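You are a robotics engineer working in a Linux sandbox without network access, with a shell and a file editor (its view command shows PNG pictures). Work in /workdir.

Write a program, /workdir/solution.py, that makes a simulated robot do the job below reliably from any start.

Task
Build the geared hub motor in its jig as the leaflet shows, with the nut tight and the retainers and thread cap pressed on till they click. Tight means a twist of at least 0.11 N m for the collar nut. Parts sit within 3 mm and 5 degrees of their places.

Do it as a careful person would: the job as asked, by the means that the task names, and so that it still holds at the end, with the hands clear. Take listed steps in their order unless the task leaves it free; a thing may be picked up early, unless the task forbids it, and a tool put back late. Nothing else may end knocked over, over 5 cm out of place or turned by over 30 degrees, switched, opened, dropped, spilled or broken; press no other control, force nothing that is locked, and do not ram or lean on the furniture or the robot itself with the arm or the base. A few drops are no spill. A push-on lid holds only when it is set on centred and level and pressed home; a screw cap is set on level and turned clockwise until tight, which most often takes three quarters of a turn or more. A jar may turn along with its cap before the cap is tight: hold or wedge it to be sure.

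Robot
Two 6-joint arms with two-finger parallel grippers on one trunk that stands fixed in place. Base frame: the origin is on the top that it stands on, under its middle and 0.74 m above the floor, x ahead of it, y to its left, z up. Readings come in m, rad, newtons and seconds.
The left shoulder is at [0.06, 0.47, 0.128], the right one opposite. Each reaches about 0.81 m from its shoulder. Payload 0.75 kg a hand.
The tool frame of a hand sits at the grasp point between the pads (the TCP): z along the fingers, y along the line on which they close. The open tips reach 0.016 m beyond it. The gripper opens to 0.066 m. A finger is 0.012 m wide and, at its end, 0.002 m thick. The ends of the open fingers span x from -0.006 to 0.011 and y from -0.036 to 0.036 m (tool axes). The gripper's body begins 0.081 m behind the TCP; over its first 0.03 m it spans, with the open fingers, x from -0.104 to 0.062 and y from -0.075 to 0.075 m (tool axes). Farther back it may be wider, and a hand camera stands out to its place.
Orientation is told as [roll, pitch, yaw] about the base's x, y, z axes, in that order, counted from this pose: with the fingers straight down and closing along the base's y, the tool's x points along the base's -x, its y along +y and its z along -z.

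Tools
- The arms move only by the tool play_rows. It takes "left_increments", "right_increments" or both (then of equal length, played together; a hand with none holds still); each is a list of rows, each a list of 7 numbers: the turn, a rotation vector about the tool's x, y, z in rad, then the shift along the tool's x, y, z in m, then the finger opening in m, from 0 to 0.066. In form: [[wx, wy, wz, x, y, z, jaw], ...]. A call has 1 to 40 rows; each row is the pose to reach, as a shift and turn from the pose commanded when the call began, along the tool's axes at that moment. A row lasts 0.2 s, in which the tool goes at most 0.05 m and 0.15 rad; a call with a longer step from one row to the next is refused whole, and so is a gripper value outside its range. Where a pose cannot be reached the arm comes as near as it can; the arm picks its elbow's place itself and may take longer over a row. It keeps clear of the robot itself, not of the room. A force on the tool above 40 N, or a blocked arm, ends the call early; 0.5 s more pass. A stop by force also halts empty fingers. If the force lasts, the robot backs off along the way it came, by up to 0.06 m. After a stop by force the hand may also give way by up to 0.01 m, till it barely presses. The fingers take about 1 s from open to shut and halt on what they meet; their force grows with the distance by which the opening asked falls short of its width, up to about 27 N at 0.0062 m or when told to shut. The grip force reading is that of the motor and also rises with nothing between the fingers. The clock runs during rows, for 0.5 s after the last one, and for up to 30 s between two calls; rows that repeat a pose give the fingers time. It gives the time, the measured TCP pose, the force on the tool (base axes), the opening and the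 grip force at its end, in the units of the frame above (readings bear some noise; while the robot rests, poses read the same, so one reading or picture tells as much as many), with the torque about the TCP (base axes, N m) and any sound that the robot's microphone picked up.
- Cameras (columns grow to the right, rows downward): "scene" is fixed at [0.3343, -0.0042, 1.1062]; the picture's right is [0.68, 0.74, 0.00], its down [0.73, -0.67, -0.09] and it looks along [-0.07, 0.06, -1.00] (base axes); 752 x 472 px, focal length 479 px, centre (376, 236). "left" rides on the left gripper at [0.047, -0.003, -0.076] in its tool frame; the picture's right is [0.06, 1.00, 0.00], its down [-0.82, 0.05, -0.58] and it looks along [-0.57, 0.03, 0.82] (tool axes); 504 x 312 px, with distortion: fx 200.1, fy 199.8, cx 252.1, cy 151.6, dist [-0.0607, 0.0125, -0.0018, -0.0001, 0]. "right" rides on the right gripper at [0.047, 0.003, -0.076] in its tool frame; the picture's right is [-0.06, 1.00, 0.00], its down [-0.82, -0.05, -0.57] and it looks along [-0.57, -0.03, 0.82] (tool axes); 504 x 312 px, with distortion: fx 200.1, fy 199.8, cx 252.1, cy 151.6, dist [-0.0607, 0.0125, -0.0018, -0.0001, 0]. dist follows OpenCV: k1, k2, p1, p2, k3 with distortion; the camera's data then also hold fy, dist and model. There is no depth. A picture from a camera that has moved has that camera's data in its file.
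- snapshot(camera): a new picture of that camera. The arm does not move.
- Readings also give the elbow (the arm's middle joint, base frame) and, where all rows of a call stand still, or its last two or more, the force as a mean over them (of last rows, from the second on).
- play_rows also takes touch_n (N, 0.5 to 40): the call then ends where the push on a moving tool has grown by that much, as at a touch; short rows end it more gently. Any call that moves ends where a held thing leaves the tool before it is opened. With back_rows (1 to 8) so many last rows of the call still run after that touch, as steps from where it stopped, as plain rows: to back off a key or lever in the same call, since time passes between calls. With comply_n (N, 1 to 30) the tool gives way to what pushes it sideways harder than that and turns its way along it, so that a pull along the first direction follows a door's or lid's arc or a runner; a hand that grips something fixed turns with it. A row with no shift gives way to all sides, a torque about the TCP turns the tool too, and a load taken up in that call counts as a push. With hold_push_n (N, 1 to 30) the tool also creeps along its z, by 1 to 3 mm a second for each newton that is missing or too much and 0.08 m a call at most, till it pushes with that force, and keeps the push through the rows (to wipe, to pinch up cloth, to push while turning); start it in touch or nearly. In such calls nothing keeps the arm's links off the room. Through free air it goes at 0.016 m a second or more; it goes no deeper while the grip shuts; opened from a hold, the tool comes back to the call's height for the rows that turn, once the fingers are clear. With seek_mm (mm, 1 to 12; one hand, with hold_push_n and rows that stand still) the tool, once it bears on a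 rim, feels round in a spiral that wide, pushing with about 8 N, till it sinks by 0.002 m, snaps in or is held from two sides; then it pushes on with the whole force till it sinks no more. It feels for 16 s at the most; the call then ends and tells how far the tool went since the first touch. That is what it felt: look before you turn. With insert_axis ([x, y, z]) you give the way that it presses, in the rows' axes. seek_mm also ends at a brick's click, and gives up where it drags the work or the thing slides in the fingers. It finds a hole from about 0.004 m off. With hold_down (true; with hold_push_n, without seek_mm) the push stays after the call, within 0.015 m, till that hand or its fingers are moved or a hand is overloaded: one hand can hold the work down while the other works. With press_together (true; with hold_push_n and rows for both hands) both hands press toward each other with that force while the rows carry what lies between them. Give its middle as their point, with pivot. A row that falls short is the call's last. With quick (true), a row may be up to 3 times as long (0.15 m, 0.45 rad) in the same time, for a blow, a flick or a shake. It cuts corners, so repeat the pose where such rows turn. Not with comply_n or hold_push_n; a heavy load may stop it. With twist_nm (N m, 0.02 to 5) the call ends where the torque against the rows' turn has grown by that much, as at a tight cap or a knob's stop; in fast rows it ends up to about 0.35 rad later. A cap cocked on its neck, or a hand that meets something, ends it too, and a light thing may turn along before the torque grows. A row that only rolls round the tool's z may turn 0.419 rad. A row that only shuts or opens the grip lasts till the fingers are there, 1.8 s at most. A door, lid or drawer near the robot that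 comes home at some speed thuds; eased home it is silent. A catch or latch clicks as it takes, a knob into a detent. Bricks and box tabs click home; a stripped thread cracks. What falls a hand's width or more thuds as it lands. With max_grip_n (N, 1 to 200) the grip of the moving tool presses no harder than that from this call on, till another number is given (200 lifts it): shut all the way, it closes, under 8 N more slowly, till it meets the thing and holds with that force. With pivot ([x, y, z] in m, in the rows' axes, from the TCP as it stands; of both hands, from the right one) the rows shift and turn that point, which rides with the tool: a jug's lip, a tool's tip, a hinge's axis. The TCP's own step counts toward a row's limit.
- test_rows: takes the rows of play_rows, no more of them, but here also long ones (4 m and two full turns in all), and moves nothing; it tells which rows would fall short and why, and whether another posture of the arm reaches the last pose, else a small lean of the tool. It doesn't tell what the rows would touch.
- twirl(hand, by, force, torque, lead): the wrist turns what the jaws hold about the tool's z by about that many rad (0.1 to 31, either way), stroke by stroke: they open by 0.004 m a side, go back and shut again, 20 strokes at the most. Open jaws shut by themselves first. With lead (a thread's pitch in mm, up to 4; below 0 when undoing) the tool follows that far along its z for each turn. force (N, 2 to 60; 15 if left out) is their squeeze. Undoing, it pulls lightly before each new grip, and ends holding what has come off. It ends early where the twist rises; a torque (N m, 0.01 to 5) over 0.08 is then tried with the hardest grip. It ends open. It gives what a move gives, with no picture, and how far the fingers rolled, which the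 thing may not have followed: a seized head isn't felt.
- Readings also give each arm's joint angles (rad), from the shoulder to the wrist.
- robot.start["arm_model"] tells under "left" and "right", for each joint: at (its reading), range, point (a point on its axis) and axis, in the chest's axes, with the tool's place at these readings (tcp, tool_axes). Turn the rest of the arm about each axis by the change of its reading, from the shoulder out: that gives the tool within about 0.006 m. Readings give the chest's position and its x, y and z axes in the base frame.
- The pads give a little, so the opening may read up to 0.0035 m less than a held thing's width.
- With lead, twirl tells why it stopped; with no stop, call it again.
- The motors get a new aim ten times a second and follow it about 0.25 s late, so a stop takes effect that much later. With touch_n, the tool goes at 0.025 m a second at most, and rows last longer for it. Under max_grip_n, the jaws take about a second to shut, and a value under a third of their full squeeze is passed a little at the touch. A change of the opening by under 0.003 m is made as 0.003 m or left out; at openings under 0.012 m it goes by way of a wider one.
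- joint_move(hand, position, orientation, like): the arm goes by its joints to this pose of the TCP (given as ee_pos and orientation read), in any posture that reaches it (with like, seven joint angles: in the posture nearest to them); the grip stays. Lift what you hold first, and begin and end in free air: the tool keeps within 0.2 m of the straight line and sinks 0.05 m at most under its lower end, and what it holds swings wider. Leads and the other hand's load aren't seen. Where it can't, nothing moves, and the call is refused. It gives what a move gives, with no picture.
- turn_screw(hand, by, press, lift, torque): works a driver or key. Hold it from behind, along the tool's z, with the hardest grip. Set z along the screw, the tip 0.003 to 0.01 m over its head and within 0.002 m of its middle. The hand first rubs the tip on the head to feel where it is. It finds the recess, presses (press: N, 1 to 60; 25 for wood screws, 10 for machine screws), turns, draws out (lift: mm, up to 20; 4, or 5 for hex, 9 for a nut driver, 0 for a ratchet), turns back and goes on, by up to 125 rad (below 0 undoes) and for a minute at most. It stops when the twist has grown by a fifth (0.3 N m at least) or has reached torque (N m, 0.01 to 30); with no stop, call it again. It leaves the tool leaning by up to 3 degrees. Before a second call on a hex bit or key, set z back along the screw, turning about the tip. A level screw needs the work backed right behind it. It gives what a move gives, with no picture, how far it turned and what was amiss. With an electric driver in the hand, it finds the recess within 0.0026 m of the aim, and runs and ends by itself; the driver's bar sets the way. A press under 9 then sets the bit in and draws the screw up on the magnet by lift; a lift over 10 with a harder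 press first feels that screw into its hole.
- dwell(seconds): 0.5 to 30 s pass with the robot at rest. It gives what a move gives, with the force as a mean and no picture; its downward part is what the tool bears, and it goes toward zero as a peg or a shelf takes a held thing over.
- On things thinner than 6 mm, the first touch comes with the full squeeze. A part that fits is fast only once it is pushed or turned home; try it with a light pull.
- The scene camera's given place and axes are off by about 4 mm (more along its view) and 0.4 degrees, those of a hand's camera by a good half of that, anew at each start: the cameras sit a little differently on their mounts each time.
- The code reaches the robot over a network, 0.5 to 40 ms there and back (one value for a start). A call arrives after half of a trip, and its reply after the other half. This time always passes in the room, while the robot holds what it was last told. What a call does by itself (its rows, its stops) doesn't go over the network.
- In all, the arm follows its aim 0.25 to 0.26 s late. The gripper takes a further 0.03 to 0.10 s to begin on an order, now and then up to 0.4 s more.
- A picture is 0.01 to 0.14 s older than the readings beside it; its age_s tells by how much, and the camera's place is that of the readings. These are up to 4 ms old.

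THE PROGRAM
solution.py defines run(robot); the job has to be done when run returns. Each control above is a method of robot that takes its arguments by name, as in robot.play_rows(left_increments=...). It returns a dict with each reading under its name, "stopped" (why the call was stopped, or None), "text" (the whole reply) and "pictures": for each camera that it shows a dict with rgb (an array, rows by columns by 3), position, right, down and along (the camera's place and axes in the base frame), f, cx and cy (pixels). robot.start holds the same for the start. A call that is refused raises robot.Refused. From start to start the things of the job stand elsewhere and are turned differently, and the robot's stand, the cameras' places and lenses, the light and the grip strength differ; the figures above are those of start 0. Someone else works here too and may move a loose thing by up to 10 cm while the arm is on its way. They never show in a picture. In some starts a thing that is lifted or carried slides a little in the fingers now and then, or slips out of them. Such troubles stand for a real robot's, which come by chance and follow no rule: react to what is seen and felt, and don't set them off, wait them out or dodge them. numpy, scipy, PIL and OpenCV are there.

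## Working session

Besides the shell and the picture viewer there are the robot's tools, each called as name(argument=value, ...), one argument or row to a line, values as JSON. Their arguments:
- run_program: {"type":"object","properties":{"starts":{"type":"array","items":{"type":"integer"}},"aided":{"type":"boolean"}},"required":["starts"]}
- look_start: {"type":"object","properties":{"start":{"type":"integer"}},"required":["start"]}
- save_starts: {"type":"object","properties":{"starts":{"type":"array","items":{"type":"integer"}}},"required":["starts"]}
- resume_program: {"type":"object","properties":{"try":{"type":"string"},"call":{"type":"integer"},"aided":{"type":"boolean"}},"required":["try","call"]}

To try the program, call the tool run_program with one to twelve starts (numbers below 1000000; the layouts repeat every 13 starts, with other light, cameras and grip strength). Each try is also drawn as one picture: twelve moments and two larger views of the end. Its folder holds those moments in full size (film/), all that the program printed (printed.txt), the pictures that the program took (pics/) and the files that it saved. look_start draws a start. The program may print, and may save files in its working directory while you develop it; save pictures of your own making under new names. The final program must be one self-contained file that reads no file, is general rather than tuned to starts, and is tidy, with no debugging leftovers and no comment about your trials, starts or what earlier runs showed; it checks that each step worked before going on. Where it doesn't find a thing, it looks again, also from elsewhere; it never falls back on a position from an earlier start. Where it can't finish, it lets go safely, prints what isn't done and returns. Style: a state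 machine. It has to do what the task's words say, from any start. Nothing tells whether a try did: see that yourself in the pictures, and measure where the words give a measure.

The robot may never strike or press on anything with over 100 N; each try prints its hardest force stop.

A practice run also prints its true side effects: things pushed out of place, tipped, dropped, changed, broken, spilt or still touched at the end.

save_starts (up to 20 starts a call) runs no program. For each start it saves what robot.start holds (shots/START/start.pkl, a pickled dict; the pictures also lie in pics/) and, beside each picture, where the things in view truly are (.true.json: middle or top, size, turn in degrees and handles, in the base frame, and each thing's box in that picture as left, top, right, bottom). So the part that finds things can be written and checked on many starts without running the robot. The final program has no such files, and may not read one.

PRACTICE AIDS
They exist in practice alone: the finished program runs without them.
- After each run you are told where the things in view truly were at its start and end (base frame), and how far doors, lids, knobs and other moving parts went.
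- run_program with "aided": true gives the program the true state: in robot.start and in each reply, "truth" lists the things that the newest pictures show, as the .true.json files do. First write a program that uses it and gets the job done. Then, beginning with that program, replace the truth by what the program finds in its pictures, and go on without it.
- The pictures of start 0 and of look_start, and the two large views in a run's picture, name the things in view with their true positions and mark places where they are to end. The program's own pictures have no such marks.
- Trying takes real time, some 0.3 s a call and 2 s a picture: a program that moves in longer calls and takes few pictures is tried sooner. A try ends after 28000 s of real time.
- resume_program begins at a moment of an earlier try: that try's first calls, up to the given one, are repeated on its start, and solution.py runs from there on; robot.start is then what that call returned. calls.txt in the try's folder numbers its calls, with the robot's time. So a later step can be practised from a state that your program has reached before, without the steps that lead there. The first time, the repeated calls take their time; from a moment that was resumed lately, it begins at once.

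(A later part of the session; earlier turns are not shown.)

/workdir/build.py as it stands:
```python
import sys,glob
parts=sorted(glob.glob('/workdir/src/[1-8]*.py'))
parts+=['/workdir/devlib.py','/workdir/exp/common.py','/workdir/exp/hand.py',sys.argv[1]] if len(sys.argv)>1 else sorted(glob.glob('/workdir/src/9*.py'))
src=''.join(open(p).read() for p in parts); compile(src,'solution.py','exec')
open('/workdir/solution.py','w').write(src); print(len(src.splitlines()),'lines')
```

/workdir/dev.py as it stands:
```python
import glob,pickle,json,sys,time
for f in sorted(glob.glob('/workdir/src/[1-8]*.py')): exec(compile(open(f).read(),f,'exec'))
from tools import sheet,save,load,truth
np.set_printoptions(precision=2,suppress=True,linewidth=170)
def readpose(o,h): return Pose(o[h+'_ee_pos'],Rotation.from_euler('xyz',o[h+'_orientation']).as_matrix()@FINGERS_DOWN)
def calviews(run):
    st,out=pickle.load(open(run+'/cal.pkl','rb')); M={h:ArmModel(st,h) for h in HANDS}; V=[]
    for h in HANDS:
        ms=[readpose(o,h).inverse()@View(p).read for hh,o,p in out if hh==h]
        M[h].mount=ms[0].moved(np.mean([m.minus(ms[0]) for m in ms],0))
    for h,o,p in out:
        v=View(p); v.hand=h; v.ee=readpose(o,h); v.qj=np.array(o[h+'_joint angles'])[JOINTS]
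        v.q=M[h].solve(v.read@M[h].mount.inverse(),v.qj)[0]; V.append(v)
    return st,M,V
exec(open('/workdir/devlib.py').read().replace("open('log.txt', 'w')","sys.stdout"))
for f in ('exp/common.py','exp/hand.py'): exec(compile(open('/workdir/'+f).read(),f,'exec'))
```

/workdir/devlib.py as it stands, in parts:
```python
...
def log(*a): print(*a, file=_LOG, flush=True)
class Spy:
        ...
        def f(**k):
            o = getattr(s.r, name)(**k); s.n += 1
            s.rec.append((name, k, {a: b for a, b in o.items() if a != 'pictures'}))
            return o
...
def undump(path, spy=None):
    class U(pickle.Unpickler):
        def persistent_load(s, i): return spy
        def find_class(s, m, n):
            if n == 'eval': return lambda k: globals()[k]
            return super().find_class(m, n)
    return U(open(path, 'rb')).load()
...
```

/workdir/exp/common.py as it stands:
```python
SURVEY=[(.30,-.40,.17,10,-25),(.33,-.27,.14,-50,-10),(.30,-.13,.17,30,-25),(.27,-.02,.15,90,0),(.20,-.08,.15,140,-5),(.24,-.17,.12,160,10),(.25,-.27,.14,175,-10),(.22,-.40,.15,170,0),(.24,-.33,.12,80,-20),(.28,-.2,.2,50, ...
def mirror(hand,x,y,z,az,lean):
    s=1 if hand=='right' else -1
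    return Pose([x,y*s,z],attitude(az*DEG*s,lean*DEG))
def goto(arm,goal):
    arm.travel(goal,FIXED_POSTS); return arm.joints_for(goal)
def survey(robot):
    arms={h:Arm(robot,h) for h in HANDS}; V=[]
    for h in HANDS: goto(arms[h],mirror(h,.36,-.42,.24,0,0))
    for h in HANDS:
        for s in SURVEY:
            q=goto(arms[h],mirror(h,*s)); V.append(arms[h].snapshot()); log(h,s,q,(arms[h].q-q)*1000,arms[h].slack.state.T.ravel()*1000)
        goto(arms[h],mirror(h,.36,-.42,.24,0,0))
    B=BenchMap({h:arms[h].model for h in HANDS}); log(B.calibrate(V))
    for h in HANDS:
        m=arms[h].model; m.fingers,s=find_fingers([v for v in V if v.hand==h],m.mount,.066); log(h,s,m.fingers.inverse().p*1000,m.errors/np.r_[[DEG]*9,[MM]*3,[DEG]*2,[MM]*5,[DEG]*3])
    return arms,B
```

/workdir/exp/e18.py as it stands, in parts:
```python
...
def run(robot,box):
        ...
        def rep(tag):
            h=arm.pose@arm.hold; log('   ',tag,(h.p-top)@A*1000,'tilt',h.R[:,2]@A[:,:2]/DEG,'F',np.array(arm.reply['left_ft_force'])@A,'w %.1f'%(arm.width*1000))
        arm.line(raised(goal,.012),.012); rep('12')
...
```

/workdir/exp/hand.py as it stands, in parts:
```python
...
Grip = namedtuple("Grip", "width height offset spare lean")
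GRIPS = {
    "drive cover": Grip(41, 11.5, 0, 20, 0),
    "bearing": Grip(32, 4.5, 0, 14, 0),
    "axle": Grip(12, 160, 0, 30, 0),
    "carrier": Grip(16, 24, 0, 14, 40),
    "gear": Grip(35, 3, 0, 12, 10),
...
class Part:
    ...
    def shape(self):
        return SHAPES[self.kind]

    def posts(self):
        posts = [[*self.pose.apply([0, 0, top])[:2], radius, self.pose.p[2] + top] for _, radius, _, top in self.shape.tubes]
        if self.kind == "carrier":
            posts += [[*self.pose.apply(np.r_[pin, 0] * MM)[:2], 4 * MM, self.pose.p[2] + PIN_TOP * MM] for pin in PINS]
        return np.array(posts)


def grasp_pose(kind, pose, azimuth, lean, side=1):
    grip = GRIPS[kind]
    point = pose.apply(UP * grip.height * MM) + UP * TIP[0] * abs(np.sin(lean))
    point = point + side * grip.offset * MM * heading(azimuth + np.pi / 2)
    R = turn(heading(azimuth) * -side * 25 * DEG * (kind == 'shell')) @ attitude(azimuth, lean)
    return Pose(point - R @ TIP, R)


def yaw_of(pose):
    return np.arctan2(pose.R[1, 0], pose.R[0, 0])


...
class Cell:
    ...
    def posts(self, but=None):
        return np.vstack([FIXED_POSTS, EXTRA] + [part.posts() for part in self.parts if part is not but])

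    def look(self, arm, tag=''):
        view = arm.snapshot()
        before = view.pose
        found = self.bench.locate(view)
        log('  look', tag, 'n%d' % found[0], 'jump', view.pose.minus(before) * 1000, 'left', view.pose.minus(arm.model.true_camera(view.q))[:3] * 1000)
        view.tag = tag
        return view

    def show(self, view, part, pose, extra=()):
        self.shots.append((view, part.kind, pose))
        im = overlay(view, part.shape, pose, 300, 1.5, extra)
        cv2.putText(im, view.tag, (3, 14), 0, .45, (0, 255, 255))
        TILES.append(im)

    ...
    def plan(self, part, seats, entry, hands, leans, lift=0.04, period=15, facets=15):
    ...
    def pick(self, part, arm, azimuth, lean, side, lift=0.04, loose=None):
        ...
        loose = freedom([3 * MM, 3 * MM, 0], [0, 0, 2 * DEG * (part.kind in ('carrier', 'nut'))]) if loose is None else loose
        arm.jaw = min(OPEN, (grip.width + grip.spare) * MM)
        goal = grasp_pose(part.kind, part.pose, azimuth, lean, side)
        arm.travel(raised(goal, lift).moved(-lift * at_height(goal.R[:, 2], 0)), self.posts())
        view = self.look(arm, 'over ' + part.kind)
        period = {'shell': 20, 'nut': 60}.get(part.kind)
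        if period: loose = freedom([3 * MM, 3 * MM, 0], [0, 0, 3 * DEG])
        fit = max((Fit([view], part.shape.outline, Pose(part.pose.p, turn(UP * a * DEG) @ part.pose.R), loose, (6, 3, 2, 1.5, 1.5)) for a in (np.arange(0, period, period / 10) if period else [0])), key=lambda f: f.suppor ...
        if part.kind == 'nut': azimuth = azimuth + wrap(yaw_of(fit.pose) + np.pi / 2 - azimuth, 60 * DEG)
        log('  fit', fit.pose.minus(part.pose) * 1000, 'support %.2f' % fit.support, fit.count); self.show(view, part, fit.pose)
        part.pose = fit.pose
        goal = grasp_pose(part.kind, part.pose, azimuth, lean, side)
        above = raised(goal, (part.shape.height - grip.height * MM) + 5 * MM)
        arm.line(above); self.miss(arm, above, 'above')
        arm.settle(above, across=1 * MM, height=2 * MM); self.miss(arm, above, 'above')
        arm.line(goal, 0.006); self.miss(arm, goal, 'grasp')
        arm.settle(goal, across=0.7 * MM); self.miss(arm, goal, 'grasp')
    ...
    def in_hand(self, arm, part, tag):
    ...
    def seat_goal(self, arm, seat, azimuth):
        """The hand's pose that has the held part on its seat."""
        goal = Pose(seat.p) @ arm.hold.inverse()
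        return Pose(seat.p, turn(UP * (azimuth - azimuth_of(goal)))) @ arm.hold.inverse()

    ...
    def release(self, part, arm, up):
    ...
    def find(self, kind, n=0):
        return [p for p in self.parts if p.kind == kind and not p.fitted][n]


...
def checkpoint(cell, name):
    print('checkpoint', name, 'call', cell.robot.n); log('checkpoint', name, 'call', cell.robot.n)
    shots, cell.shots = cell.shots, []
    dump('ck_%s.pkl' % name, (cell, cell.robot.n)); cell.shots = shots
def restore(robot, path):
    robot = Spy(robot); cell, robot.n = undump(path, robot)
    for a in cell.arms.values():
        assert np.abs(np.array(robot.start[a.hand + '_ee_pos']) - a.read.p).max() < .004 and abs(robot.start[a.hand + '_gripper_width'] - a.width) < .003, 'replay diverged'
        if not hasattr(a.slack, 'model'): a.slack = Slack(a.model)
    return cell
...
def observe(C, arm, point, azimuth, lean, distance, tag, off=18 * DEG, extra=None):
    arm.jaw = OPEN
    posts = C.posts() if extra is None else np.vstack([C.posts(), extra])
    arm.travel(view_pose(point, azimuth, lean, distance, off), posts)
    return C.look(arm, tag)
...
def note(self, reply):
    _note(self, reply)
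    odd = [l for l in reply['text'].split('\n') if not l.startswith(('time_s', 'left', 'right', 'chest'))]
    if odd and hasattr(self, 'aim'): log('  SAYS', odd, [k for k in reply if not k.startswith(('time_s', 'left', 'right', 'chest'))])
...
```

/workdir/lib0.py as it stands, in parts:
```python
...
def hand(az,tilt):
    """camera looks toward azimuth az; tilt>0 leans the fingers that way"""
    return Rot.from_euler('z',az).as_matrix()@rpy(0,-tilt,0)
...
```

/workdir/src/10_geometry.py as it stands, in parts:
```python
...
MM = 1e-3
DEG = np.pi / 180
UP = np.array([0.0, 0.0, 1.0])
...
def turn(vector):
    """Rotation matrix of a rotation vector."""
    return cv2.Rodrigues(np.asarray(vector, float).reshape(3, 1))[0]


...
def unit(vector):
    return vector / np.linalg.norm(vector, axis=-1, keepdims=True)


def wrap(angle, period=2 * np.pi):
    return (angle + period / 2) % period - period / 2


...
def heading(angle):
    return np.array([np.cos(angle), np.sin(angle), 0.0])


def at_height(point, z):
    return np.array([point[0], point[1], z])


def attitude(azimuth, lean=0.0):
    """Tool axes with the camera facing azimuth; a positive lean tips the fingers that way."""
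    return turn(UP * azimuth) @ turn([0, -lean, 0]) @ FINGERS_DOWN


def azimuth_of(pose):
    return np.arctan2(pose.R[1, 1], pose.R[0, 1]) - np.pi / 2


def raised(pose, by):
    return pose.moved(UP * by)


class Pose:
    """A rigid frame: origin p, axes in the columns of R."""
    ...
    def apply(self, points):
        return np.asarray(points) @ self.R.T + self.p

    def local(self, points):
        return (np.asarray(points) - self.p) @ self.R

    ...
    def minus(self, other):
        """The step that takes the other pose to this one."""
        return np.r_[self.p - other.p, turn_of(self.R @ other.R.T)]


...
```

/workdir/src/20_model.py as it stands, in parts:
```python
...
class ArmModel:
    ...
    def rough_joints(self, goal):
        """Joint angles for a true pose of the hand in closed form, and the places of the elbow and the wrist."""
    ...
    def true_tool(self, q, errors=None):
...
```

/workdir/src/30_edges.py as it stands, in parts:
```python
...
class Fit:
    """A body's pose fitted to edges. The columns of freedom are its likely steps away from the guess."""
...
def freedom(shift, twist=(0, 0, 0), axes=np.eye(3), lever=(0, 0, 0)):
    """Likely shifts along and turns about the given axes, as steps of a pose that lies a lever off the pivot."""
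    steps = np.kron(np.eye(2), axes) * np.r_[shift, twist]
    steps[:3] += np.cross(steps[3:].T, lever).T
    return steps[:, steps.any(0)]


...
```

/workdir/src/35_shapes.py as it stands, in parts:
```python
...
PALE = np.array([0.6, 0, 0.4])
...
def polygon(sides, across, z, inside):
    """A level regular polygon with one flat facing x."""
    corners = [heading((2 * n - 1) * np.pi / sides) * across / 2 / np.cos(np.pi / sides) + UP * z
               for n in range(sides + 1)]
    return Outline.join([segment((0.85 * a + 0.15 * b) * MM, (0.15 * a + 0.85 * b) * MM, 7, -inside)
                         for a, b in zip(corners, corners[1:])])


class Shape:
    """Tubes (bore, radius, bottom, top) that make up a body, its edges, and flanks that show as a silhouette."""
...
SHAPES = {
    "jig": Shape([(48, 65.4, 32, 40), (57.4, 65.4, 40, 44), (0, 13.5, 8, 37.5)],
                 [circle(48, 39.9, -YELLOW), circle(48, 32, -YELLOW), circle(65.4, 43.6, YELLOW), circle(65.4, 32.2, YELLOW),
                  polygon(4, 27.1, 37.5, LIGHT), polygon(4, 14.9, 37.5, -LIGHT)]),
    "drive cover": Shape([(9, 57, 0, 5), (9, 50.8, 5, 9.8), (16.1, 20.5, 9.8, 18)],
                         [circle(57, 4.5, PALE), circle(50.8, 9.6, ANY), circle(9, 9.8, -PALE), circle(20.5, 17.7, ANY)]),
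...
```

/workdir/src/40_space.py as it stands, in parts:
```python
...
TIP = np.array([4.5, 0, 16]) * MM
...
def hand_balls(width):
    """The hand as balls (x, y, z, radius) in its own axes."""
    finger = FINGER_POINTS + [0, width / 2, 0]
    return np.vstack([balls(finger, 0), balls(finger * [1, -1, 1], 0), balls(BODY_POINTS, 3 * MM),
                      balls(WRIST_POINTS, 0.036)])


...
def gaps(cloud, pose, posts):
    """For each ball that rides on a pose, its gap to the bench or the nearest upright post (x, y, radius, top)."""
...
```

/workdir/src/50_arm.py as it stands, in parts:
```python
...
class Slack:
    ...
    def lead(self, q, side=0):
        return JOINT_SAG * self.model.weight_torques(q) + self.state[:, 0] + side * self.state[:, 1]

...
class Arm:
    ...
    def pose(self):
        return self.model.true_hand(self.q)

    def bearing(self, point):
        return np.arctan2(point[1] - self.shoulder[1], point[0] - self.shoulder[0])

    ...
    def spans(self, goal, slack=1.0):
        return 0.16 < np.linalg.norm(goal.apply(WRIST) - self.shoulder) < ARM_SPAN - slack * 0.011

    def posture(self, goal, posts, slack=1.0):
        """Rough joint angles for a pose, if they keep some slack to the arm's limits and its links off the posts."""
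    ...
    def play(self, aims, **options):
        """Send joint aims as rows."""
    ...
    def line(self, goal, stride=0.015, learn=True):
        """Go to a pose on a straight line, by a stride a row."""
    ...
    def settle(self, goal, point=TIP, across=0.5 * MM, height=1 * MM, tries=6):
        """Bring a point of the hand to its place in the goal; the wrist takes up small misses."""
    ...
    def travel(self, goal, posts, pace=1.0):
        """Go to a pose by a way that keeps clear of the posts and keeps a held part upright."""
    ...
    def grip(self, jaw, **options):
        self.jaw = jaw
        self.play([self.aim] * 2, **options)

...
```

View /workdir/runs/032_start0/tiles.png

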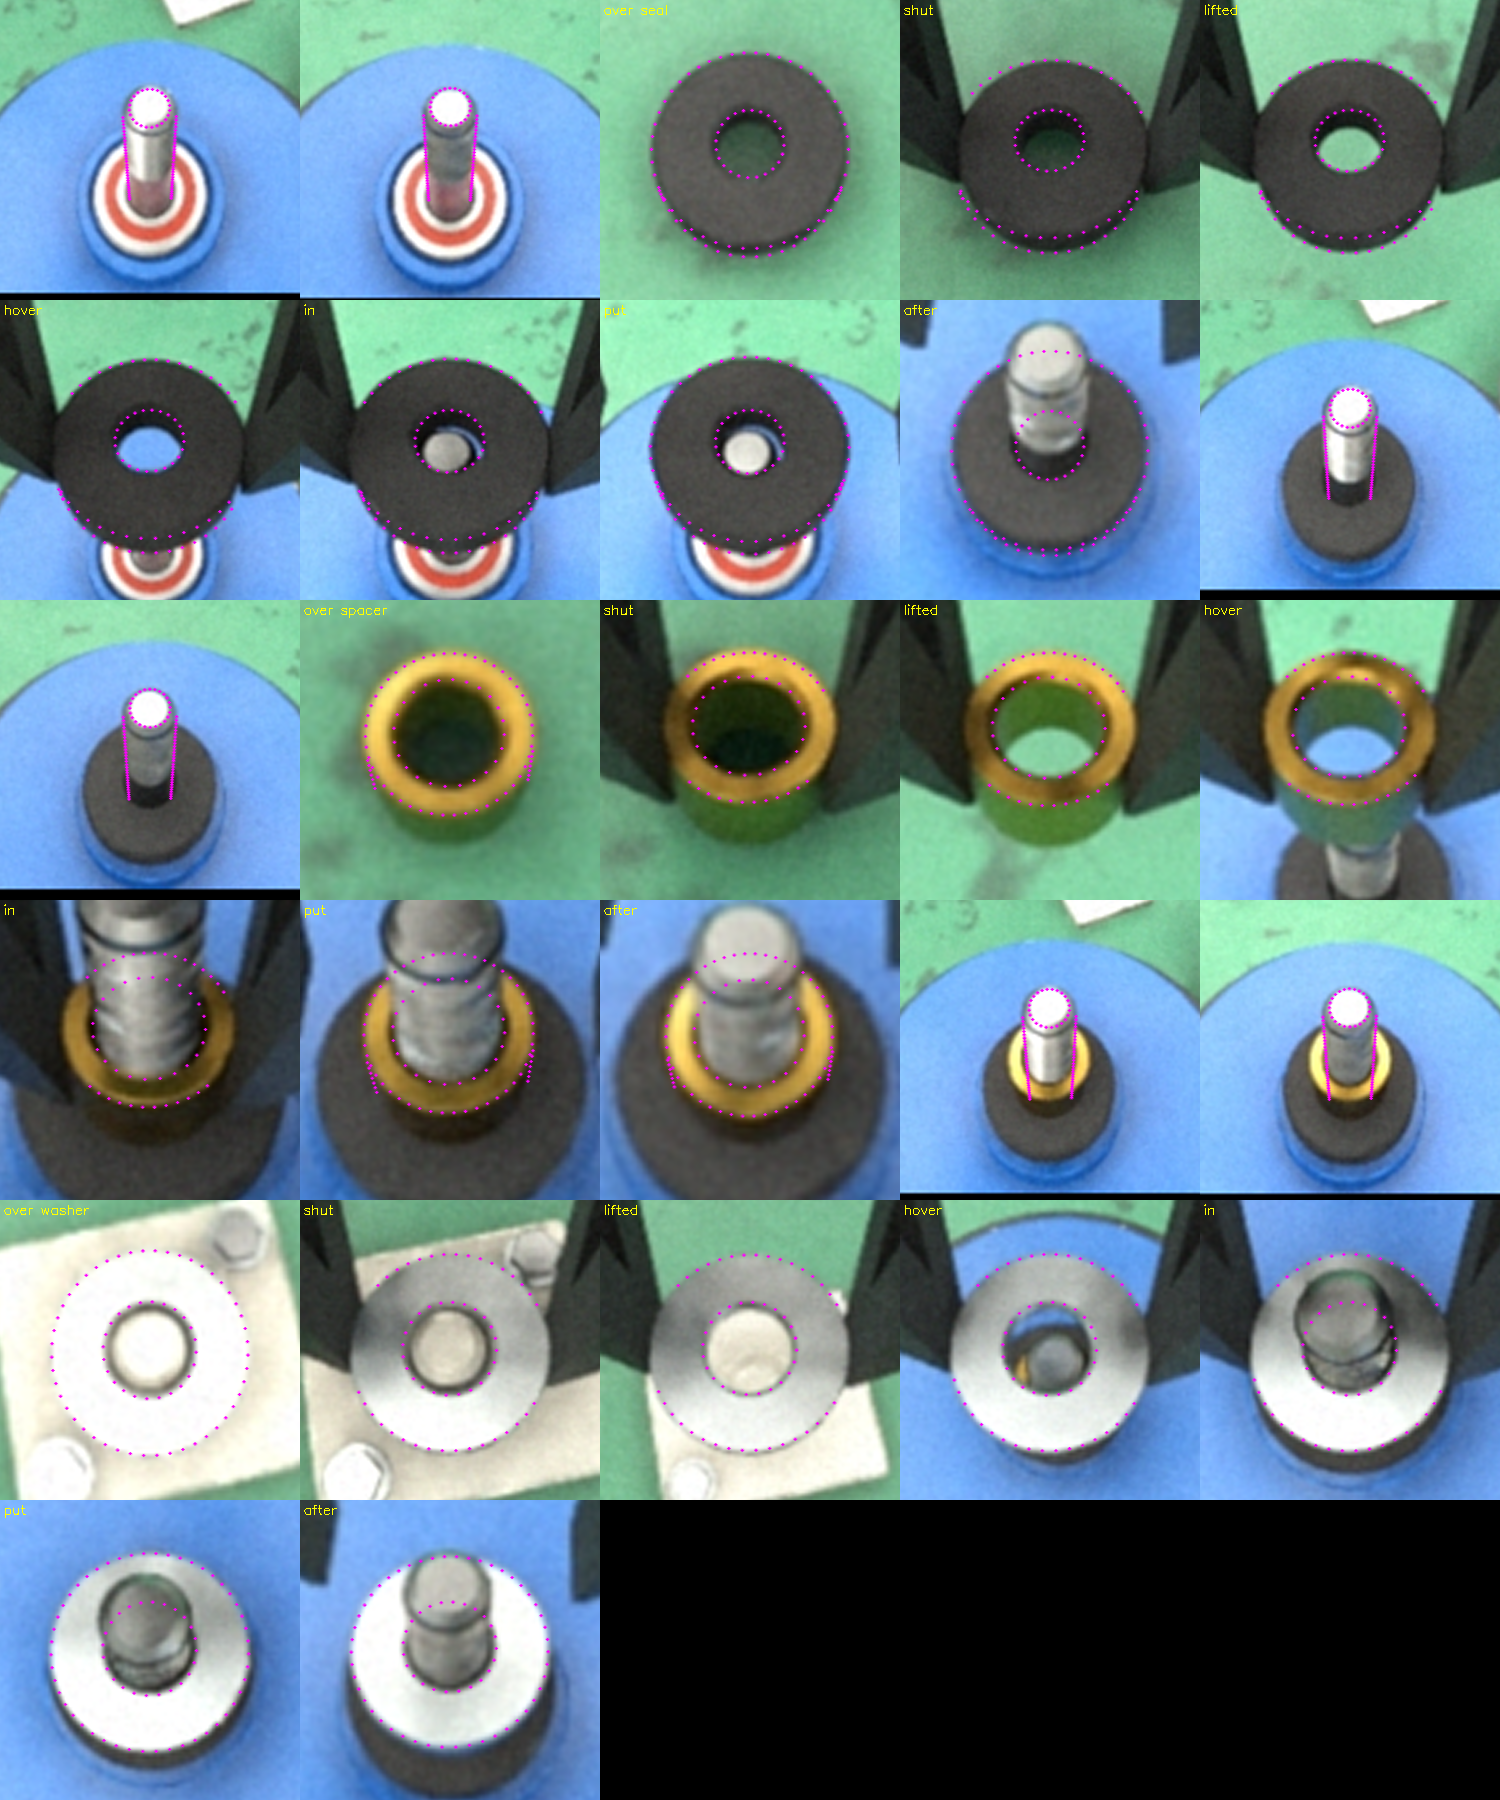

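```bash
cd /workdir
python - <<'E'
s=open('exp/hand.py').read()
s=s.replace("    return Pose(point - R @ TIP, R)\n\n\ndef yaw_of","    return Pose(point - R @ (TIP - [NUTX * (kind == 'nut'), 0, 0]), R)\nNUTX=.003\n\n\ndef yaw_of")
open('exp/hand.py','w').write(s)
E
cat > exp/e21.py <<'E'
def axis_info(arm):
    m=arm.model; T=m.true_tool(arm.q); H=arm.pose; loc=lambda p:H.local(T.apply(m.tool.local(p)))
    a=unit(H.R.T@T.R@m.tool.R.T@m.axes[5]); p=loc(m.points[5]); log('j7 axis in hand',(p+a*(.016-p[2])/a[2])*1000,a/DEG,'read tcp',H.local(T.p)*1000,H.R.T@T.R[:,2]/DEG)
@guarded
def run(robot,box):
    C=restore(robot,'/workdir/runs/032_start0/ck_washer.pkl'); box.append(C); arm=C.arms['left']; axis_info(arm); axis_info(C.arms['right'])
    GRIPS['nut']=Grip(19,4,0,14,0)
    p=C.find('nut'); top=np.array([.1685,.0391,.198])
    arm,lean,side,a1,a2=C.plan(p,Pose(at_height(top,.180)),.198,['left'],[0],lift=.04)
    for az in (a1-.6,a1+.6):
        v=observe(C,arm,p.pose.p,az,20*DEG,.12,'nut',8*DEG); C.show(v,p,p.pose)
    C.pick(p,arm,a1,lean,side,lift=.04)
    arm.travel(C.seat_goal(arm,Pose(top+UP*.02),a2),C.posts(p),.7); C.in_hand(arm,p,'hover'); goal=C.seat_goal(arm,Pose(top),a2); A=turn(UP*a2); C.a2=a2
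    def rep(tag):
        h=arm.pose@arm.hold; log('   ',tag,(h.p-top)@A*1000,'tilt',h.R[:,2]@A[:,:2]/DEG,'F',np.array(arm.reply['left_ft_force'])@A,'T',np.array(arm.reply['left_wrist_torque']),'w %.1f'%(arm.width*1000),'q',arm.q)
    arm.line(raised(goal,.012),.012); rep('12'); arm.line(raised(goal,.004),.003); rep('4')
    arm.settle(raised(goal,.003),arm.hold.p,across=.5*MM,height=2*MM); rep('settled')
    checkpoint(C,'nut_near')
    for h in np.arange(-.002,-.03,-.004):
        arm.line(raised(goal,h),.002,learn=False); rep('%.0f'%(h*1000))
        if (arm.pose@arm.hold).p[2]-top[2]-h>2.5*MM: break
    C.in_hand(arm,p,'on'); checkpoint(C,'nut_on')
    for k in range(4):
        r=C.robot.twirl(hand='left',by=6.28,force=20,torque=.2,lead=1.5); arm.note(r); log(r['text'][-500:]); rep('twirled')
        v=C.look(arm,'tw'); g=Pose(at_height(top,(arm.pose@arm.hold).p[2]))
        fit=max((Fit([v],p.shape.outline,Pose(g.p+UP*dz,turn(UP*a*DEG)),freedom([.3*MM,.3*MM,2*MM],[0,0,5*DEG])) for a in range(0,60,10) for dz in (-.004,0,.004)),key=lambda f:f.support)
        log('  nut at',fit.pose.p*1000,yaw_of(fit.pose)/DEG,fit.support); C.show(v,p,fit.pose)
E
python build.py exp/e21.py
```

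```text
1433 lines
```

resume_program(
  try="032_start0",
  call=690,
)

```text
start 0: the program ran to its end; ended at 934 s after 0 calls; force stops 0; side effects: none; picture: runs/033_start0/film.png
truly, at the start (base frame, m): drive cover middle [0.31, -0.119, 0.009], turned 90.0 degrees; sealed bearing middle [0.157, -0.111, 0.005], turned 121.0 degrees; long axle middle [0.065, -0.235, 0.101], turned 90.0 degrees; planet carrier middle [0.295, -0.278, 0.019], turned 61.0 degrees; planet gear middle [0.158, -0.186, 0.006], turned 77.0 degrees; planet gear middle [0.198, -0.254, 0.006], turned 71.0 degrees; planet gear middle [0.101, -0.345, 0.006], turned 58.0 degrees; rotor bell middle [0.065, -0.15, 0.034], turned 90.0 degrees; small stator middle [0.3, 0.19, 0.019], turned 85.0 degrees; hub shell middle [0.013, 0.153, 0.046], turned 70.0 degrees; top cover middle [0.309, 0.307, 0.008], turned 93.0 degrees; sealed bearing middle [0.178, 0.17, 0.005], turned 122.0 degrees; dust seal middle [0.206, 0.344, 0.005], turned 107.0 degrees; brass spacer middle [0.208, 0.233, 0.007], turned 60.0 degrees; thick washer middle [0.2, 0.425, 0.016], turned 90.0 degrees; gear retainer middle [0.272, 0.124, 0.005], turned 80.0 degrees
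truly, at the end (base frame, m): long axle middle [0.17, 0.04, 0.105], turned 89.0 degrees; hub shell middle [0.17, 0.04, 0.091], turned 69.0 degrees; top cover middle [0.17, 0.04, 0.141], turned 48.0 degrees; dust seal middle [0.17, 0.04, 0.154], turned 77.0 degrees; thick washer middle [0.17, 0.04, 0.174], turned 29.0 degrees; collar nut middle [0.136, 0.363, 0.007], turned 84.0 degrees; thread cap middle [0.233, 0.479, 0.007], turned 112.0 degrees; leaflet middle [-0.194, 0.021, 0.133], turned 90.0 degrees
Traceback (most recent call last):
  File "solution.py", line 1249, in run
    try: body(robot, box)
         ~~~~^^^^^^^^^^^^
  File "solution.py", line 1415, in run
    arm,lean,side,a1,a2=C.plan(p,Pose(at_height(top,.180)),.198,['left'],[0],lift=.04)
                        ~~~~~~^^^^^^^^^^^^^^^^^^^^^^^^^^^^^^^^^^^^^^^^^^^^^^^^^^^^^^^^
  File "solution.py", line 1134, in plan
    self.seat = best[-1]
                ~~~~^^^^
TypeError: 'NoneType' object is not subscriptable

calls 690
```

```bash
cd /workdir; cat > t14.py <<'E'
from dev import *
C,n=undump('runs/032_start0/ck_washer.pkl'); arm=C.arms['left']; p=C.find('nut'); posts=C.posts(p)
print(arm.model.limits.T, arm.shoulder, p.pose.p)
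for lean in (0,-10,10):
  for az in range(0,360,30):
    g=grasp_pose('nut',p.pose,az*DEG,lean*DEG); q,e,w=arm.model.rough_joints(g)
    print(lean,az,arm.spans(g),arm.posture(g,posts) is not None,arm.posture(raised(g,.04),posts) is not None,q,'%.1f'%(gaps(hand_balls(.033),g,posts).min()*1000),'%.1f'%(gaps(hand_balls(.033),raised(g,.04),posts).min()*1000))
E
python t14.py
```

```text
[[-3.05 -1.82  0.03 -3.05 -1.83 -3.05]
 [ 3.05  1.22  3.11  3.05  2.2   3.05]] [0.06 0.47 0.13] [0.13 0.36 0.  ]
0 0 False False True [ 0.97 -0.52  2.81 -0.01  0.82  0.98] -24.5 -24.5
0 30 False False True [ 0.96 -0.52  2.81 -0.01  0.82  1.5 ] -36.7 -36.7
0 60 False False True [ 0.97 -0.53  2.81 -0.01  0.83  2.03] -36.9 -36.9
0 90 False False True [ 0.97 -0.53  2.81 -0.02  0.83  2.56] -39.9 -39.9
0 120 False False False [ 0.98 -0.53  2.81 -0.02  0.83  3.09] -69.2 -41.0
0 150 False False True [ 0.98 -0.53  2.81 -0.02  0.83 -2.67] -57.0 -41.0
0 180 False False True [ 0.99 -0.53  2.81 -0.02  0.83 -2.14] -29.8 -29.8
0 210 False False True [ 0.99 -0.52  2.81 -0.02  0.82 -1.61] -36.6 -36.6
0 240 False False True [ 0.99 -0.52  2.81 -0.02  0.82 -1.09] -32.8 -32.8
0 270 False False True [ 0.98 -0.52  2.8  -0.02  0.82 -0.57] -14.1 -14.1
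0 300 False False True [ 0.98 -0.51  2.8  -0.02  0.82 -0.05] -21.1 -21.1
0 330 False False True [ 0.97 -0.52  2.8  -0.02  0.82  0.46] -19.4 -19.4
-10 0 True True True [ 0.77 -0.4   2.74  0.14  0.9   0.68] -10.3 -10.3
-10 30 True True True [ 0.69 -0.47  2.79  0.2   0.87  1.09] -35.9 -35.9
-10 60 False False True [ 0.67 -0.57  2.84  0.22  0.82  1.58] -46.5 -44.9
-10 90 False False True [ 0.75 -0.67  2.89  0.16  0.78  2.22] -40.0 -40.0
-10 120 False False False [ 0.94 -0.73  2.91  0.01  0.75  3.04] -86.2 -60.9
-10 150 False False True [ 1.16 -0.69  2.9  -0.16  0.76 -2.4 ] -57.7 -57.7
-10 180 False False True [ 1.27 -0.6   2.86 -0.24  0.81 -1.7 ] -45.3 -42.1
-10 210 False False True [ 1.28 -0.5   2.8  -0.24  0.85 -1.18] -36.7 -36.6
-10 240 True True True [ 1.21 -0.41  2.75 -0.19  0.89 -0.75] -21.0 -21.0
-10 270 True True True [ 1.11 -0.36  2.71 -0.11  0.92 -0.38] -3.6 -3.6
-10 300 True True True [ 1.   -0.34  2.7  -0.03  0.93 -0.03] -5.3 -5.3
-10 330 True True True [ 0.87 -0.35  2.71  0.06  0.92  0.32] -6.2 -6.2
10 0 False False True [ 1.24 -0.6   2.86 -0.24  0.8   1.41] -40.8 -40.8
10 30 False False True [ 1.25 -0.5   2.81 -0.24  0.85  1.94] -36.7 -36.7
10 60 True True True [ 1.2  -0.43  2.76 -0.19  0.89  2.38] -25.7 -25.7
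10 90 True True True [ 1.11 -0.38  2.72 -0.11  0.92  2.76] -37.1 -26.0
10 120 True False False [ 0.99 -0.36  2.71 -0.03  0.93  3.11] -48.8 -26.0
10 150 True True True [ 0.88 -0.37  2.71  0.06  0.93 -2.81] -47.3 -27.0
10 180 True True True [ 0.78 -0.41  2.74  0.14  0.9  -2.44] -15.8 -15.8
10 210 True True True [ 0.71 -0.48  2.79  0.2   0.87 -2.03] -36.6 -36.6
10 240 False False True [ 0.7  -0.57  2.84  0.21  0.82 -1.53] -44.2 -42.1
10 270 False False True [ 0.77 -0.66  2.89  0.16  0.77 -0.9 ] -23.4 -23.4
10 300 False False False [ 0.95 -0.71  2.91  0.01  0.74 -0.1 ] -39.3 -39.3
10 330 False False True [ 1.14 -0.68  2.9  -0.16  0.76  0.72] -32.8 -32.8
```

```bash
cd /workdir; python - <<'E'
s=open('src/35_shapes.py').read()
s=s.replace('with one flat facing x."""\n    corners = [heading((2 * n - 1) * np.pi / sides)','with one flat facing y."""\n    corners = [heading((2 * n - 1) * np.pi / sides + np.pi / 2)')
open('src/35_shapes.py','w').write(s)
s=open('exp/hand.py').read()
s=s.replace("wrap(yaw_of(fit.pose) + np.pi / 2 - azimuth, 60 * DEG)","wrap(yaw_of(fit.pose) - azimuth, 60 * DEG)")
open('exp/hand.py','w').write(s)
s=open('exp/e21.py').read()
a=s.index("    arm,lean,side,a1,a2=C.plan"); b=s.index("    C.pick(p")
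s=s[:a]+"""    V=[observe(C,arm,p.pose.p,az*DEG,-30*DEG,.13,'nut',30*DEG) for az in (270,320)]
    fit=max((Fit(V,p.shape.outline,Pose(p.pose.p,turn(UP*a*DEG)),freedom([3*MM,3*MM,0],[0,0,5*DEG]),(6,3,2,1.5,1.5)) for a in range(0,60,10)),key=lambda f:f.support); p.pose=fit.pose; log(p.pose.p,yaw_of(p.pose)/DEG,fit.support)
    for v in V: C.show(v,p,p.pose)
    arm,lean,side,a1,a2=C.plan(p,Pose(at_height(top,.180)),.198,['left'],[-15,-20,-25,-30,-35],lift=.04,facets=60)
"""+s[b:]
a=s.index("    for k in range(4)")
s=s[:a]+"    p.pose=arm.pose@arm.hold; arm.play([arm.q+arm.slack.lead(arm.q)]); C.release(p,arm,.03); checkpoint(C,'nut_let')\n"
open('exp/e22.py','w').write(s)
E
python build.py exp/e22.py
```

```text
1430 lines
```

resume_program(
  try="032_start0",
  call=690,
)

```text
start 0: the program ran to its end; ended at 979 s after 42 calls; force stops 0; side effects: none; picture: runs/034_start0/film.png
truly, at the start (base frame, m): drive cover middle [0.31, -0.119, 0.009], turned 90.0 degrees; sealed bearing middle [0.157, -0.111, 0.005], turned 121.0 degrees; long axle middle [0.065, -0.235, 0.101], turned 90.0 degrees; planet carrier middle [0.295, -0.278, 0.019], turned 61.0 degrees; planet gear middle [0.158, -0.186, 0.006], turned 77.0 degrees; planet gear middle [0.198, -0.254, 0.006], turned 71.0 degrees; planet gear middle [0.101, -0.345, 0.006], turned 58.0 degrees; rotor bell middle [0.065, -0.15, 0.034], turned 90.0 degrees; small stator middle [0.3, 0.19, 0.019], turned 85.0 degrees; hub shell middle [0.013, 0.153, 0.046], turned 70.0 degrees; top cover middle [0.309, 0.307, 0.008], turned 93.0 degrees; sealed bearing middle [0.178, 0.17, 0.005], turned 122.0 degrees; dust seal middle [0.206, 0.344, 0.005], turned 107.0 degrees; brass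 spacer middle [0.208, 0.233, 0.007], turned 60.0 degrees; thick washer middle [0.2, 0.425, 0.016], turned 90.0 degrees; gear retainer middle [0.272, 0.124, 0.005], turned 80.0 degrees
truly, at the end (base frame, m): long axle middle [0.169, 0.041, 0.105], turned 91.0 degrees; hub shell middle [0.169, 0.041, 0.091], turned 72.0 degrees; top cover middle [0.168, 0.041, 0.141], turned 52.0 degrees; dust seal middle [0.168, 0.041, 0.154], turned 79.0 degrees; thick washer middle [0.168, 0.041, 0.174], turned 114.0 degrees; collar nut middle [0.168, 0.042, 0.191], turned 90.0 degrees; thread cap middle [0.233, 0.479, 0.007], turned 112.0 degrees; leaflet middle [-0.194, 0.021, 0.133], turned 90.0 degrees
checkpoint nut_near call 722
checkpoint nut_on call 728
checkpoint nut_let call 732
calls 732
```

```bash
cd /workdir; grep -v "look " runs/034_start0/log.txt | cut -c1-190 | head -130
```

```text
j7 axis in hand [ 1.08 -0.46 16.  ] [ -0.17   0.06 -57.3 ] read tcp [ 0.96 -0.48  0.02] [ 0.13 -0.07 57.3 ]
j7 axis in hand [ 1.04 -0.12 16.  ] [ 0.14 -0.04 57.3 ] read tcp [ 0.98 -0.1  -0.  ] [ 0.09 -0.04 57.3 ]
[0.13 0.36 0.  ] 29.18724391597452 0.5833333333333334
plan nut left lean -25 side 1 take 329 put 330 merits 2.45 2.34 0.2 s
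  fit [-0.16  0.21  0.    0.    0.   30.04] support 0.56 84
  at above miss [-0.7   1.61 11.02] deg [ 0.5   0.36 -1.46] call 699 F [ 0.2 -1.3  2.1]
  at above miss [-0.74 -0.33  1.21] deg [-0.31 -0.13  0.29] call 704 F [ 0.2 -0.1 -2.2]
  at grasp miss [-1.16  0.09  0.8 ] deg [-0.21 -0.12 -0.2 ] call 705 F [1.3 0.  1.3]
  at grasp miss [ 0.01 -0.12  0.84] deg [ 0.03 -0.12  0.16] call 710 F [-1.7  2.1  0.8]
  at shut miss [ 0.   -0.59  1.16] deg [ 0.13 -0.04  0.13] call 711 F [-0.6  1.5  0.7]
  width 20.2 force 27.3
  fit [ -0.09  -0.41   0.     0.     0.   -16.94] support 0.66 69
  hold [-1.53  0.14 22.18]
  in hand [-0.08  0.05 -0.34] [ 0.07 -0.63 -0.18] support 0.72 69 width 20.2
  in hand [ 0.12 -0.08  0.  ] [ 0.01 -0.    0.  ] support 0.76 70 width 20.2
    12 [ 1.68  2.11 13.12] tilt [-0.88  0.63] F [ 7.24 -5.75  2.  ] T [ 0.06  0.07 -0.02] w 20.2 q [1.2  0.6  0.73 0.31 2.11 0.82]
    4 [0.01 2.61 0.93] tilt [ 0.07 -0.06] F [ 7.57 -4.52 11.7 ] T [ 0.08  0.09 -0.04] w 20.2 q [1.2  0.59 0.78 0.31 2.08 0.81]
    settled [0.46 0.13 1.  ] tilt [0.59 0.57] F [ 0.47 -1.81 -0.7 ] T [-0.1  -0.07  0.03] w 20.2 q [1.19 0.6  0.79 0.33 2.07 0.83]
checkpoint nut_near call 722
    -2 [-2.85 -0.56 -3.73] tilt [ 0.37 -0.42] F [-1.64  1.25 -0.6 ] T [-0.07 -0.01 -0.01] w 20.2 q [1.21 0.6  0.79 0.3  2.07 0.81]
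    -6 [-2.75 -0.18 -5.01] tilt [-0.03  0.11] F [ 7.08 -5.26  1.6 ] T [0.08 0.04 0.  ] w 20.2 q [1.2  0.59 0.82 0.3  2.05 0.8 ]
    -10 [ -2.74  -0.13 -12.84] tilt [ 0.27 -0.3 ] F [ 4.77 -4.06  8.8 ] T [ 0.09  0.03 -0.01] w 20.2 q [1.2  0.59 0.85 0.3  2.03 0.8 ]
    -14 [ -2.91   0.06 -12.88] tilt [0.09 0.06] F [ 1.56 -2.1  10.3 ] T [ 0.19  0.04 -0.03] w 20.2 q [1.2  0.58 0.86 0.3  2.02 0.79]
    -18 [ -3.51   0.06 -13.4 ] tilt [-0.44  0.68] F [ 6.78 -6.94 16.1 ] T [0.18 0.04 0.02] w 20.2 q [1.2  0.56 0.89 0.3  2.   0.79]
  in hand [ 0.07  0.07 -0.04] [ 0.08 -0.04 -0.05] support 0.80 69 width 20.2
checkpoint nut_on call 728
  lies at [165.68  40.56 186.09] tilt [0.05 0.77] support 0.92 84
checkpoint nut_let call 732
```

View /workdir/runs/034_start0/tiles.png

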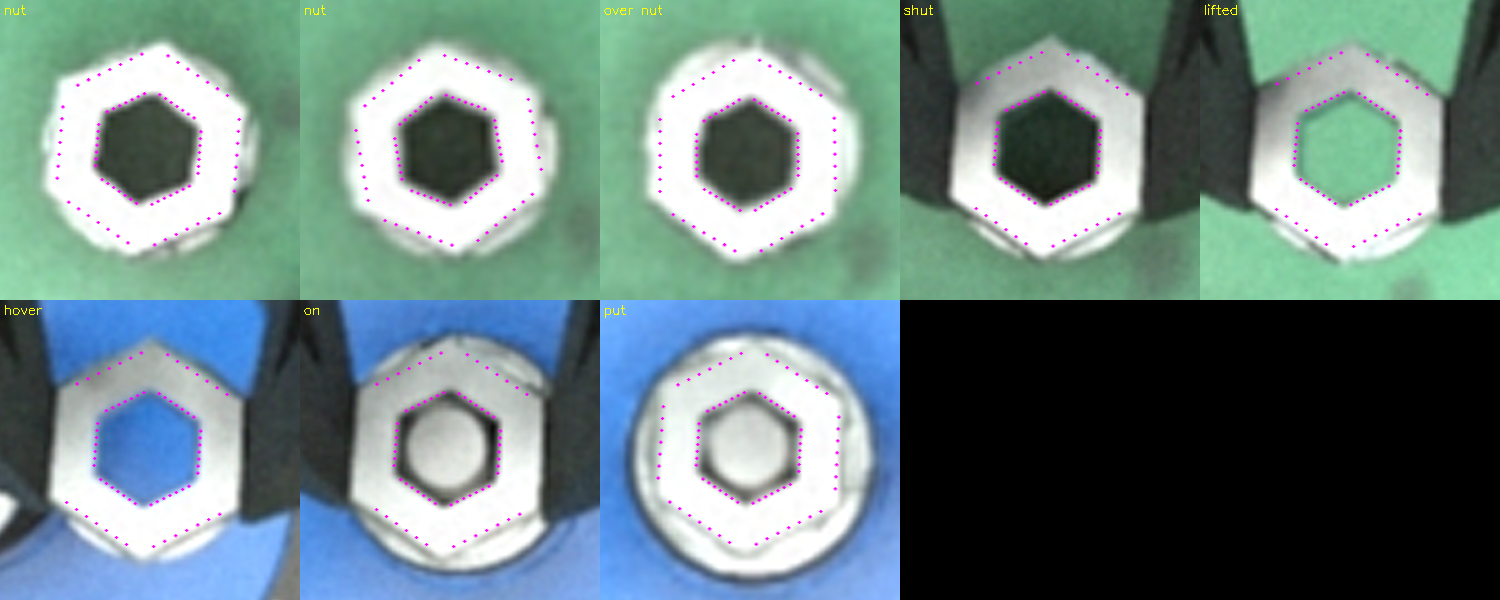

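```bash
cd /workdir
cat > exp/e23.py <<'E'
SHAPES['nut']=Shape([(5.5,10.5,0,14)],[polygon(6,20.6,14,PALE),polygon(6,10.8,14,-PALE)])
@guarded
def run(robot,box):
    C=restore(robot,'/workdir/runs/034_start0/ck_nut_let.pkl'); box.append(C); arm=C.arms['left']; p=C.find('nut'); b=arm.bearing(p.pose.p); c=p.pose.p+UP*.005
    V=[observe(C,arm,c,b+a*DEG,l*DEG,.115,'nut',10*DEG) for a,l in ((-40,45),(40,15))]
    def nutfit(V,g,zs=(0,)):
        fit=max((Fit(V,p.shape.outline,Pose(g+UP*dz,turn(UP*a*DEG)),freedom([1*MM,1*MM,2*MM],[0,0,5*DEG])) for a in range(0,60,10) for dz in zs),key=lambda f:f.support)
        log('  nut at',fit.pose.p*1000,yaw_of(fit.pose)/DEG,fit.support); p.pose=fit.pose
        for v in V: C.show(v,p,fit.pose)
    nutfit(V,at_height(p.pose.p,.184))
    az=b+wrap(yaw_of(p.pose)-b,60*DEG); R=attitude(az,0); point=np.array([.001,-.0004,.016]); goal=Pose(p.pose.p+UP*.006-R@point,R); A=turn(UP*az); top=p.pose.p
    def rep(tag):
        h=arm.pose; log('   ',tag,(h.apply(point)-top)*1000,'deg',h.minus(goal)[3:]/DEG,'F',np.array(arm.reply['left_ft_force']),'T',np.array(arm.reply['left_wrist_torque']),'w %.1f'%(arm.width*1000),'q',arm.q)
    arm.jaw=.034; arm.travel(raised(goal,.025),C.posts()); rep('over'); arm.line(raised(goal,.004),.006); arm.settle(goal,point); rep('at')
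    checkpoint(C,'nut_ready')
    for k in range(3):
        r=C.robot.twirl(hand='left',by=6.28,force=20,torque=.2,lead=1.5); arm.note(r); log(r['time_s']); rep('twirled')
        v=C.look(arm,'tw'); nutfit([v],p.pose.p,(0,-.002,-.004))
E
python build.py exp/e23.py
```

```text
1424 lines
```

resume_program(
  try="034_start0",
  call=732,
)

```text
start 0: the program ran to its end; ended at 1106 s after 18 calls; force stops 0; side effects: none; picture: runs/035_start0/film.png
truly, at the start (base frame, m): drive cover middle [0.31, -0.119, 0.009], turned 90.0 degrees; sealed bearing middle [0.157, -0.111, 0.005], turned 121.0 degrees; long axle middle [0.065, -0.235, 0.101], turned 90.0 degrees; planet carrier middle [0.295, -0.278, 0.019], turned 61.0 degrees; planet gear middle [0.158, -0.186, 0.006], turned 77.0 degrees; planet gear middle [0.198, -0.254, 0.006], turned 71.0 degrees; planet gear middle [0.101, -0.345, 0.006], turned 58.0 degrees; rotor bell middle [0.065, -0.15, 0.034], turned 90.0 degrees; small stator middle [0.3, 0.19, 0.019], turned 85.0 degrees; hub shell middle [0.013, 0.153, 0.046], turned 70.0 degrees; top cover middle [0.309, 0.307, 0.008], turned 93.0 degrees; sealed bearing middle [0.178, 0.17, 0.005], turned 122.0 degrees; dust seal middle [0.206, 0.344, 0.005], turned 107.0 degrees; brass spacer middle [0.208, 0.233, 0.007], turned 60.0 degrees; thick washer middle [0.2, 0.425, 0.016], turned 90.0 degrees; gear retainer middle [0.272, 0.124, 0.005], turned 80.0 degrees
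truly, at the end (base frame, m): long axle middle [0.17, 0.04, 0.105], turned 90.0 degrees; hub shell middle [0.169, 0.041, 0.091], turned 72.0 degrees; top cover middle [0.17, 0.04, 0.141], turned 52.0 degrees; dust seal middle [0.17, 0.04, 0.154], turned 78.0 degrees; thick washer middle [0.17, 0.039, 0.174], turned -103.0 degrees; collar nut middle [0.17, 0.04, 0.19], turned -50.0 degrees; thread cap middle [0.233, 0.479, 0.007], turned 112.0 degrees; leaflet middle [-0.194, 0.021, 0.133], turned 90.0 degrees
checkpoint nut_ready call 744
calls 750
```

```bash
cd /workdir; grep -v "look " runs/035_start0/log.txt | cut -c1-420 | head -130; grep -n -i -E "turn|went|far" runs/035_start0/printed.txt | head; ls runs/035_start0
```

```text
  nut at [165.79  40.49 183.59] 31.05483486291357 0.7456325329170025
    over [ 1.07 -1.98 31.75] deg [ 0.49 -0.38  0.1 ] F [-0.7  4.8 -1.7] T [-0.09 -0.03  0.  ] w 34.0 q [ 1.34  0.3   1.15 -0.02  1.67 -0.19]
    at [ 0.05 -0.48  4.79] deg [-0.1  -0.01  0.25] F [ 0.5 -4.   2. ] T [ 0.07  0.05 -0.01] w 34.0 q [ 1.34  0.28  1.27 -0.01  1.56 -0.19]
checkpoint nut_ready call 744
  SAYS ['fingers rolled: 6.283', 'strokes: 3'] ['stopped', 'text', 'fingers rolled', 'strokes', 'pictures']
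1034.7
    twirled [  1.68  -1.67 -11.91] deg [ -0.12  -0.54 -88.82] F [ 1.  -4.8  0.6] T [ 0.09 -0.01  0.01] w 65.9 q [ 1.34  0.28  1.32 -0.02  1.5  -1.74]
  nut at [167.9   39.34 183.53] 9.745505212532139 0.5081081410564442
  SAYS ['fingers rolled: 6.283', 'strokes: 3'] ['stopped', 'text', 'fingers rolled', 'strokes', 'pictures']
1076.8
    twirled [  1.31  -2.41 -16.15] deg [ -0.27  -0.79 -90.87] F [ 0.7 -2.9  0. ] T [ 0.06  0.08 -0.03] w 65.7 q [ 1.34  0.28  1.34 -0.02  1.48 -1.78]
  nut at [168.73  38.86 183.57] 10.324737549914811 0.5592661378244874
  SAYS ['fingers rolled: 6.283', 'strokes: 3'] ['stopped', 'text', 'fingers rolled', 'strokes', 'pictures']
1105.6
    twirled [  1.32  -2.7  -17.06] deg [ -0.23  -0.79 -89.95] F [-0.8  1.2 -0.5] T [-0.05  0.01  0.02] w 44.6 q [ 1.34  0.28  1.34 -0.02  1.48 -1.76]
  nut at [168.94  38.58 184.03] 11.045656698534215 0.5492051280995526
calls.txt
ck_nut_ready.pkl
film
film.png
log.txt
moves.pkl
pics
printed.txt
shots.pkl
solution.py
tiles.png
```

View /workdir/runs/035_start0/tiles.png

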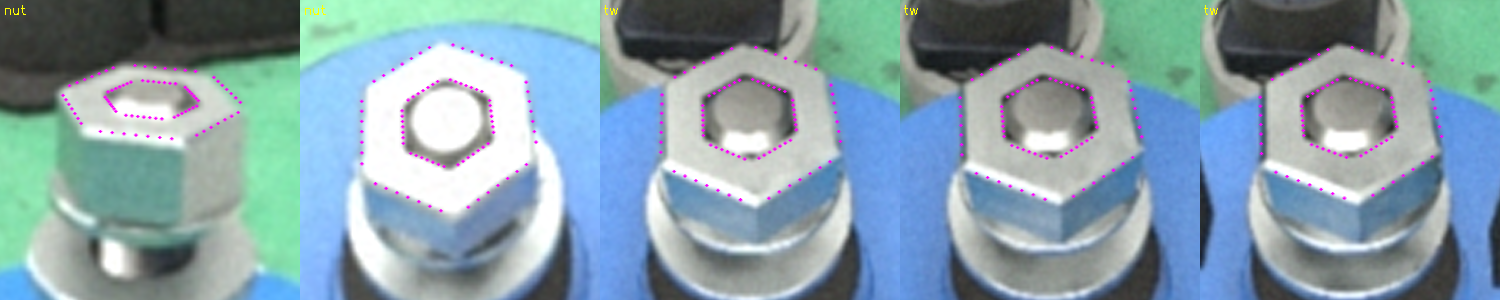

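```bash
cd /workdir
cat > exp/e24.py <<'E'
SHAPES['nut']=Shape([(5.5,10.5,0,14)],[polygon(6,20.6,14,PALE),polygon(6,10.8,14,-PALE)])
@guarded
def run(robot,box):
    C=restore(robot,'/workdir/runs/035_start0/ck_nut_ready.pkl'); box.append(C); arm=C.arms['left']; p=C.find('nut'); b=arm.bearing(p.pose.p)
    point=np.array([.001,-.0004,.016]); top=p.pose.p.copy()
    def nutfit(V,g,zs=(0,)):
        fit=max((Fit(V,p.shape.outline,Pose(g+UP*dz,turn(UP*a*DEG)),freedom([1*MM,1*MM,2*MM],[0,0,5*DEG])) for a in range(0,60,10) for dz in zs),key=lambda f:f.support)
        log('  nut at',fit.pose.p*1000,yaw_of(fit.pose)/DEG,fit.support); p.pose=fit.pose
        for v in V: C.show(v,p,fit.pose)
    def rep(tag):
        h=arm.pose; log('   ',tag,(h.apply(point)-top)*1000,'F',np.array(arm.reply['left_ft_force']),'T',arm.reply['left_wrist_torque'][2],'w %.1f'%(arm.width*1000),'j7 %.0f lead %.1f'%(arm.q[5]/DEG,(arm.aim-arm.q)[5]*1000))
    def spin(by):
        arm.play(list(arm.aim+np.outer(np.linspace(0,by,int(abs(by)/.13)+2)[1:],np.eye(6)[5])))
    arm.grip(.034); spin(-120*DEG)
    for k in range(9):
        rep('back'); arm.grip(0.0); rep('shut'); done=False
        for i in range(4):
            spin(60*DEG); rep('turn')
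            if abs(arm.reply['left_wrist_torque'][2])>.15 or arm.width>.0215: done=True; break
        arm.grip(.034); v=C.look(arm,'tw'); nutfit([v],p.pose.p,(0,-.002))
        if done: break
        spin(-240*DEG); R=attitude(azimuth_of(arm.pose),0); goal=Pose(p.pose.p+UP*.005-R@point,R); arm.settle(goal,point,across=.8*MM,height=1.5*MM,tries=3)
    checkpoint(C,'nut')
E
python build.py exp/e24.py
```

```text
1429 lines
```

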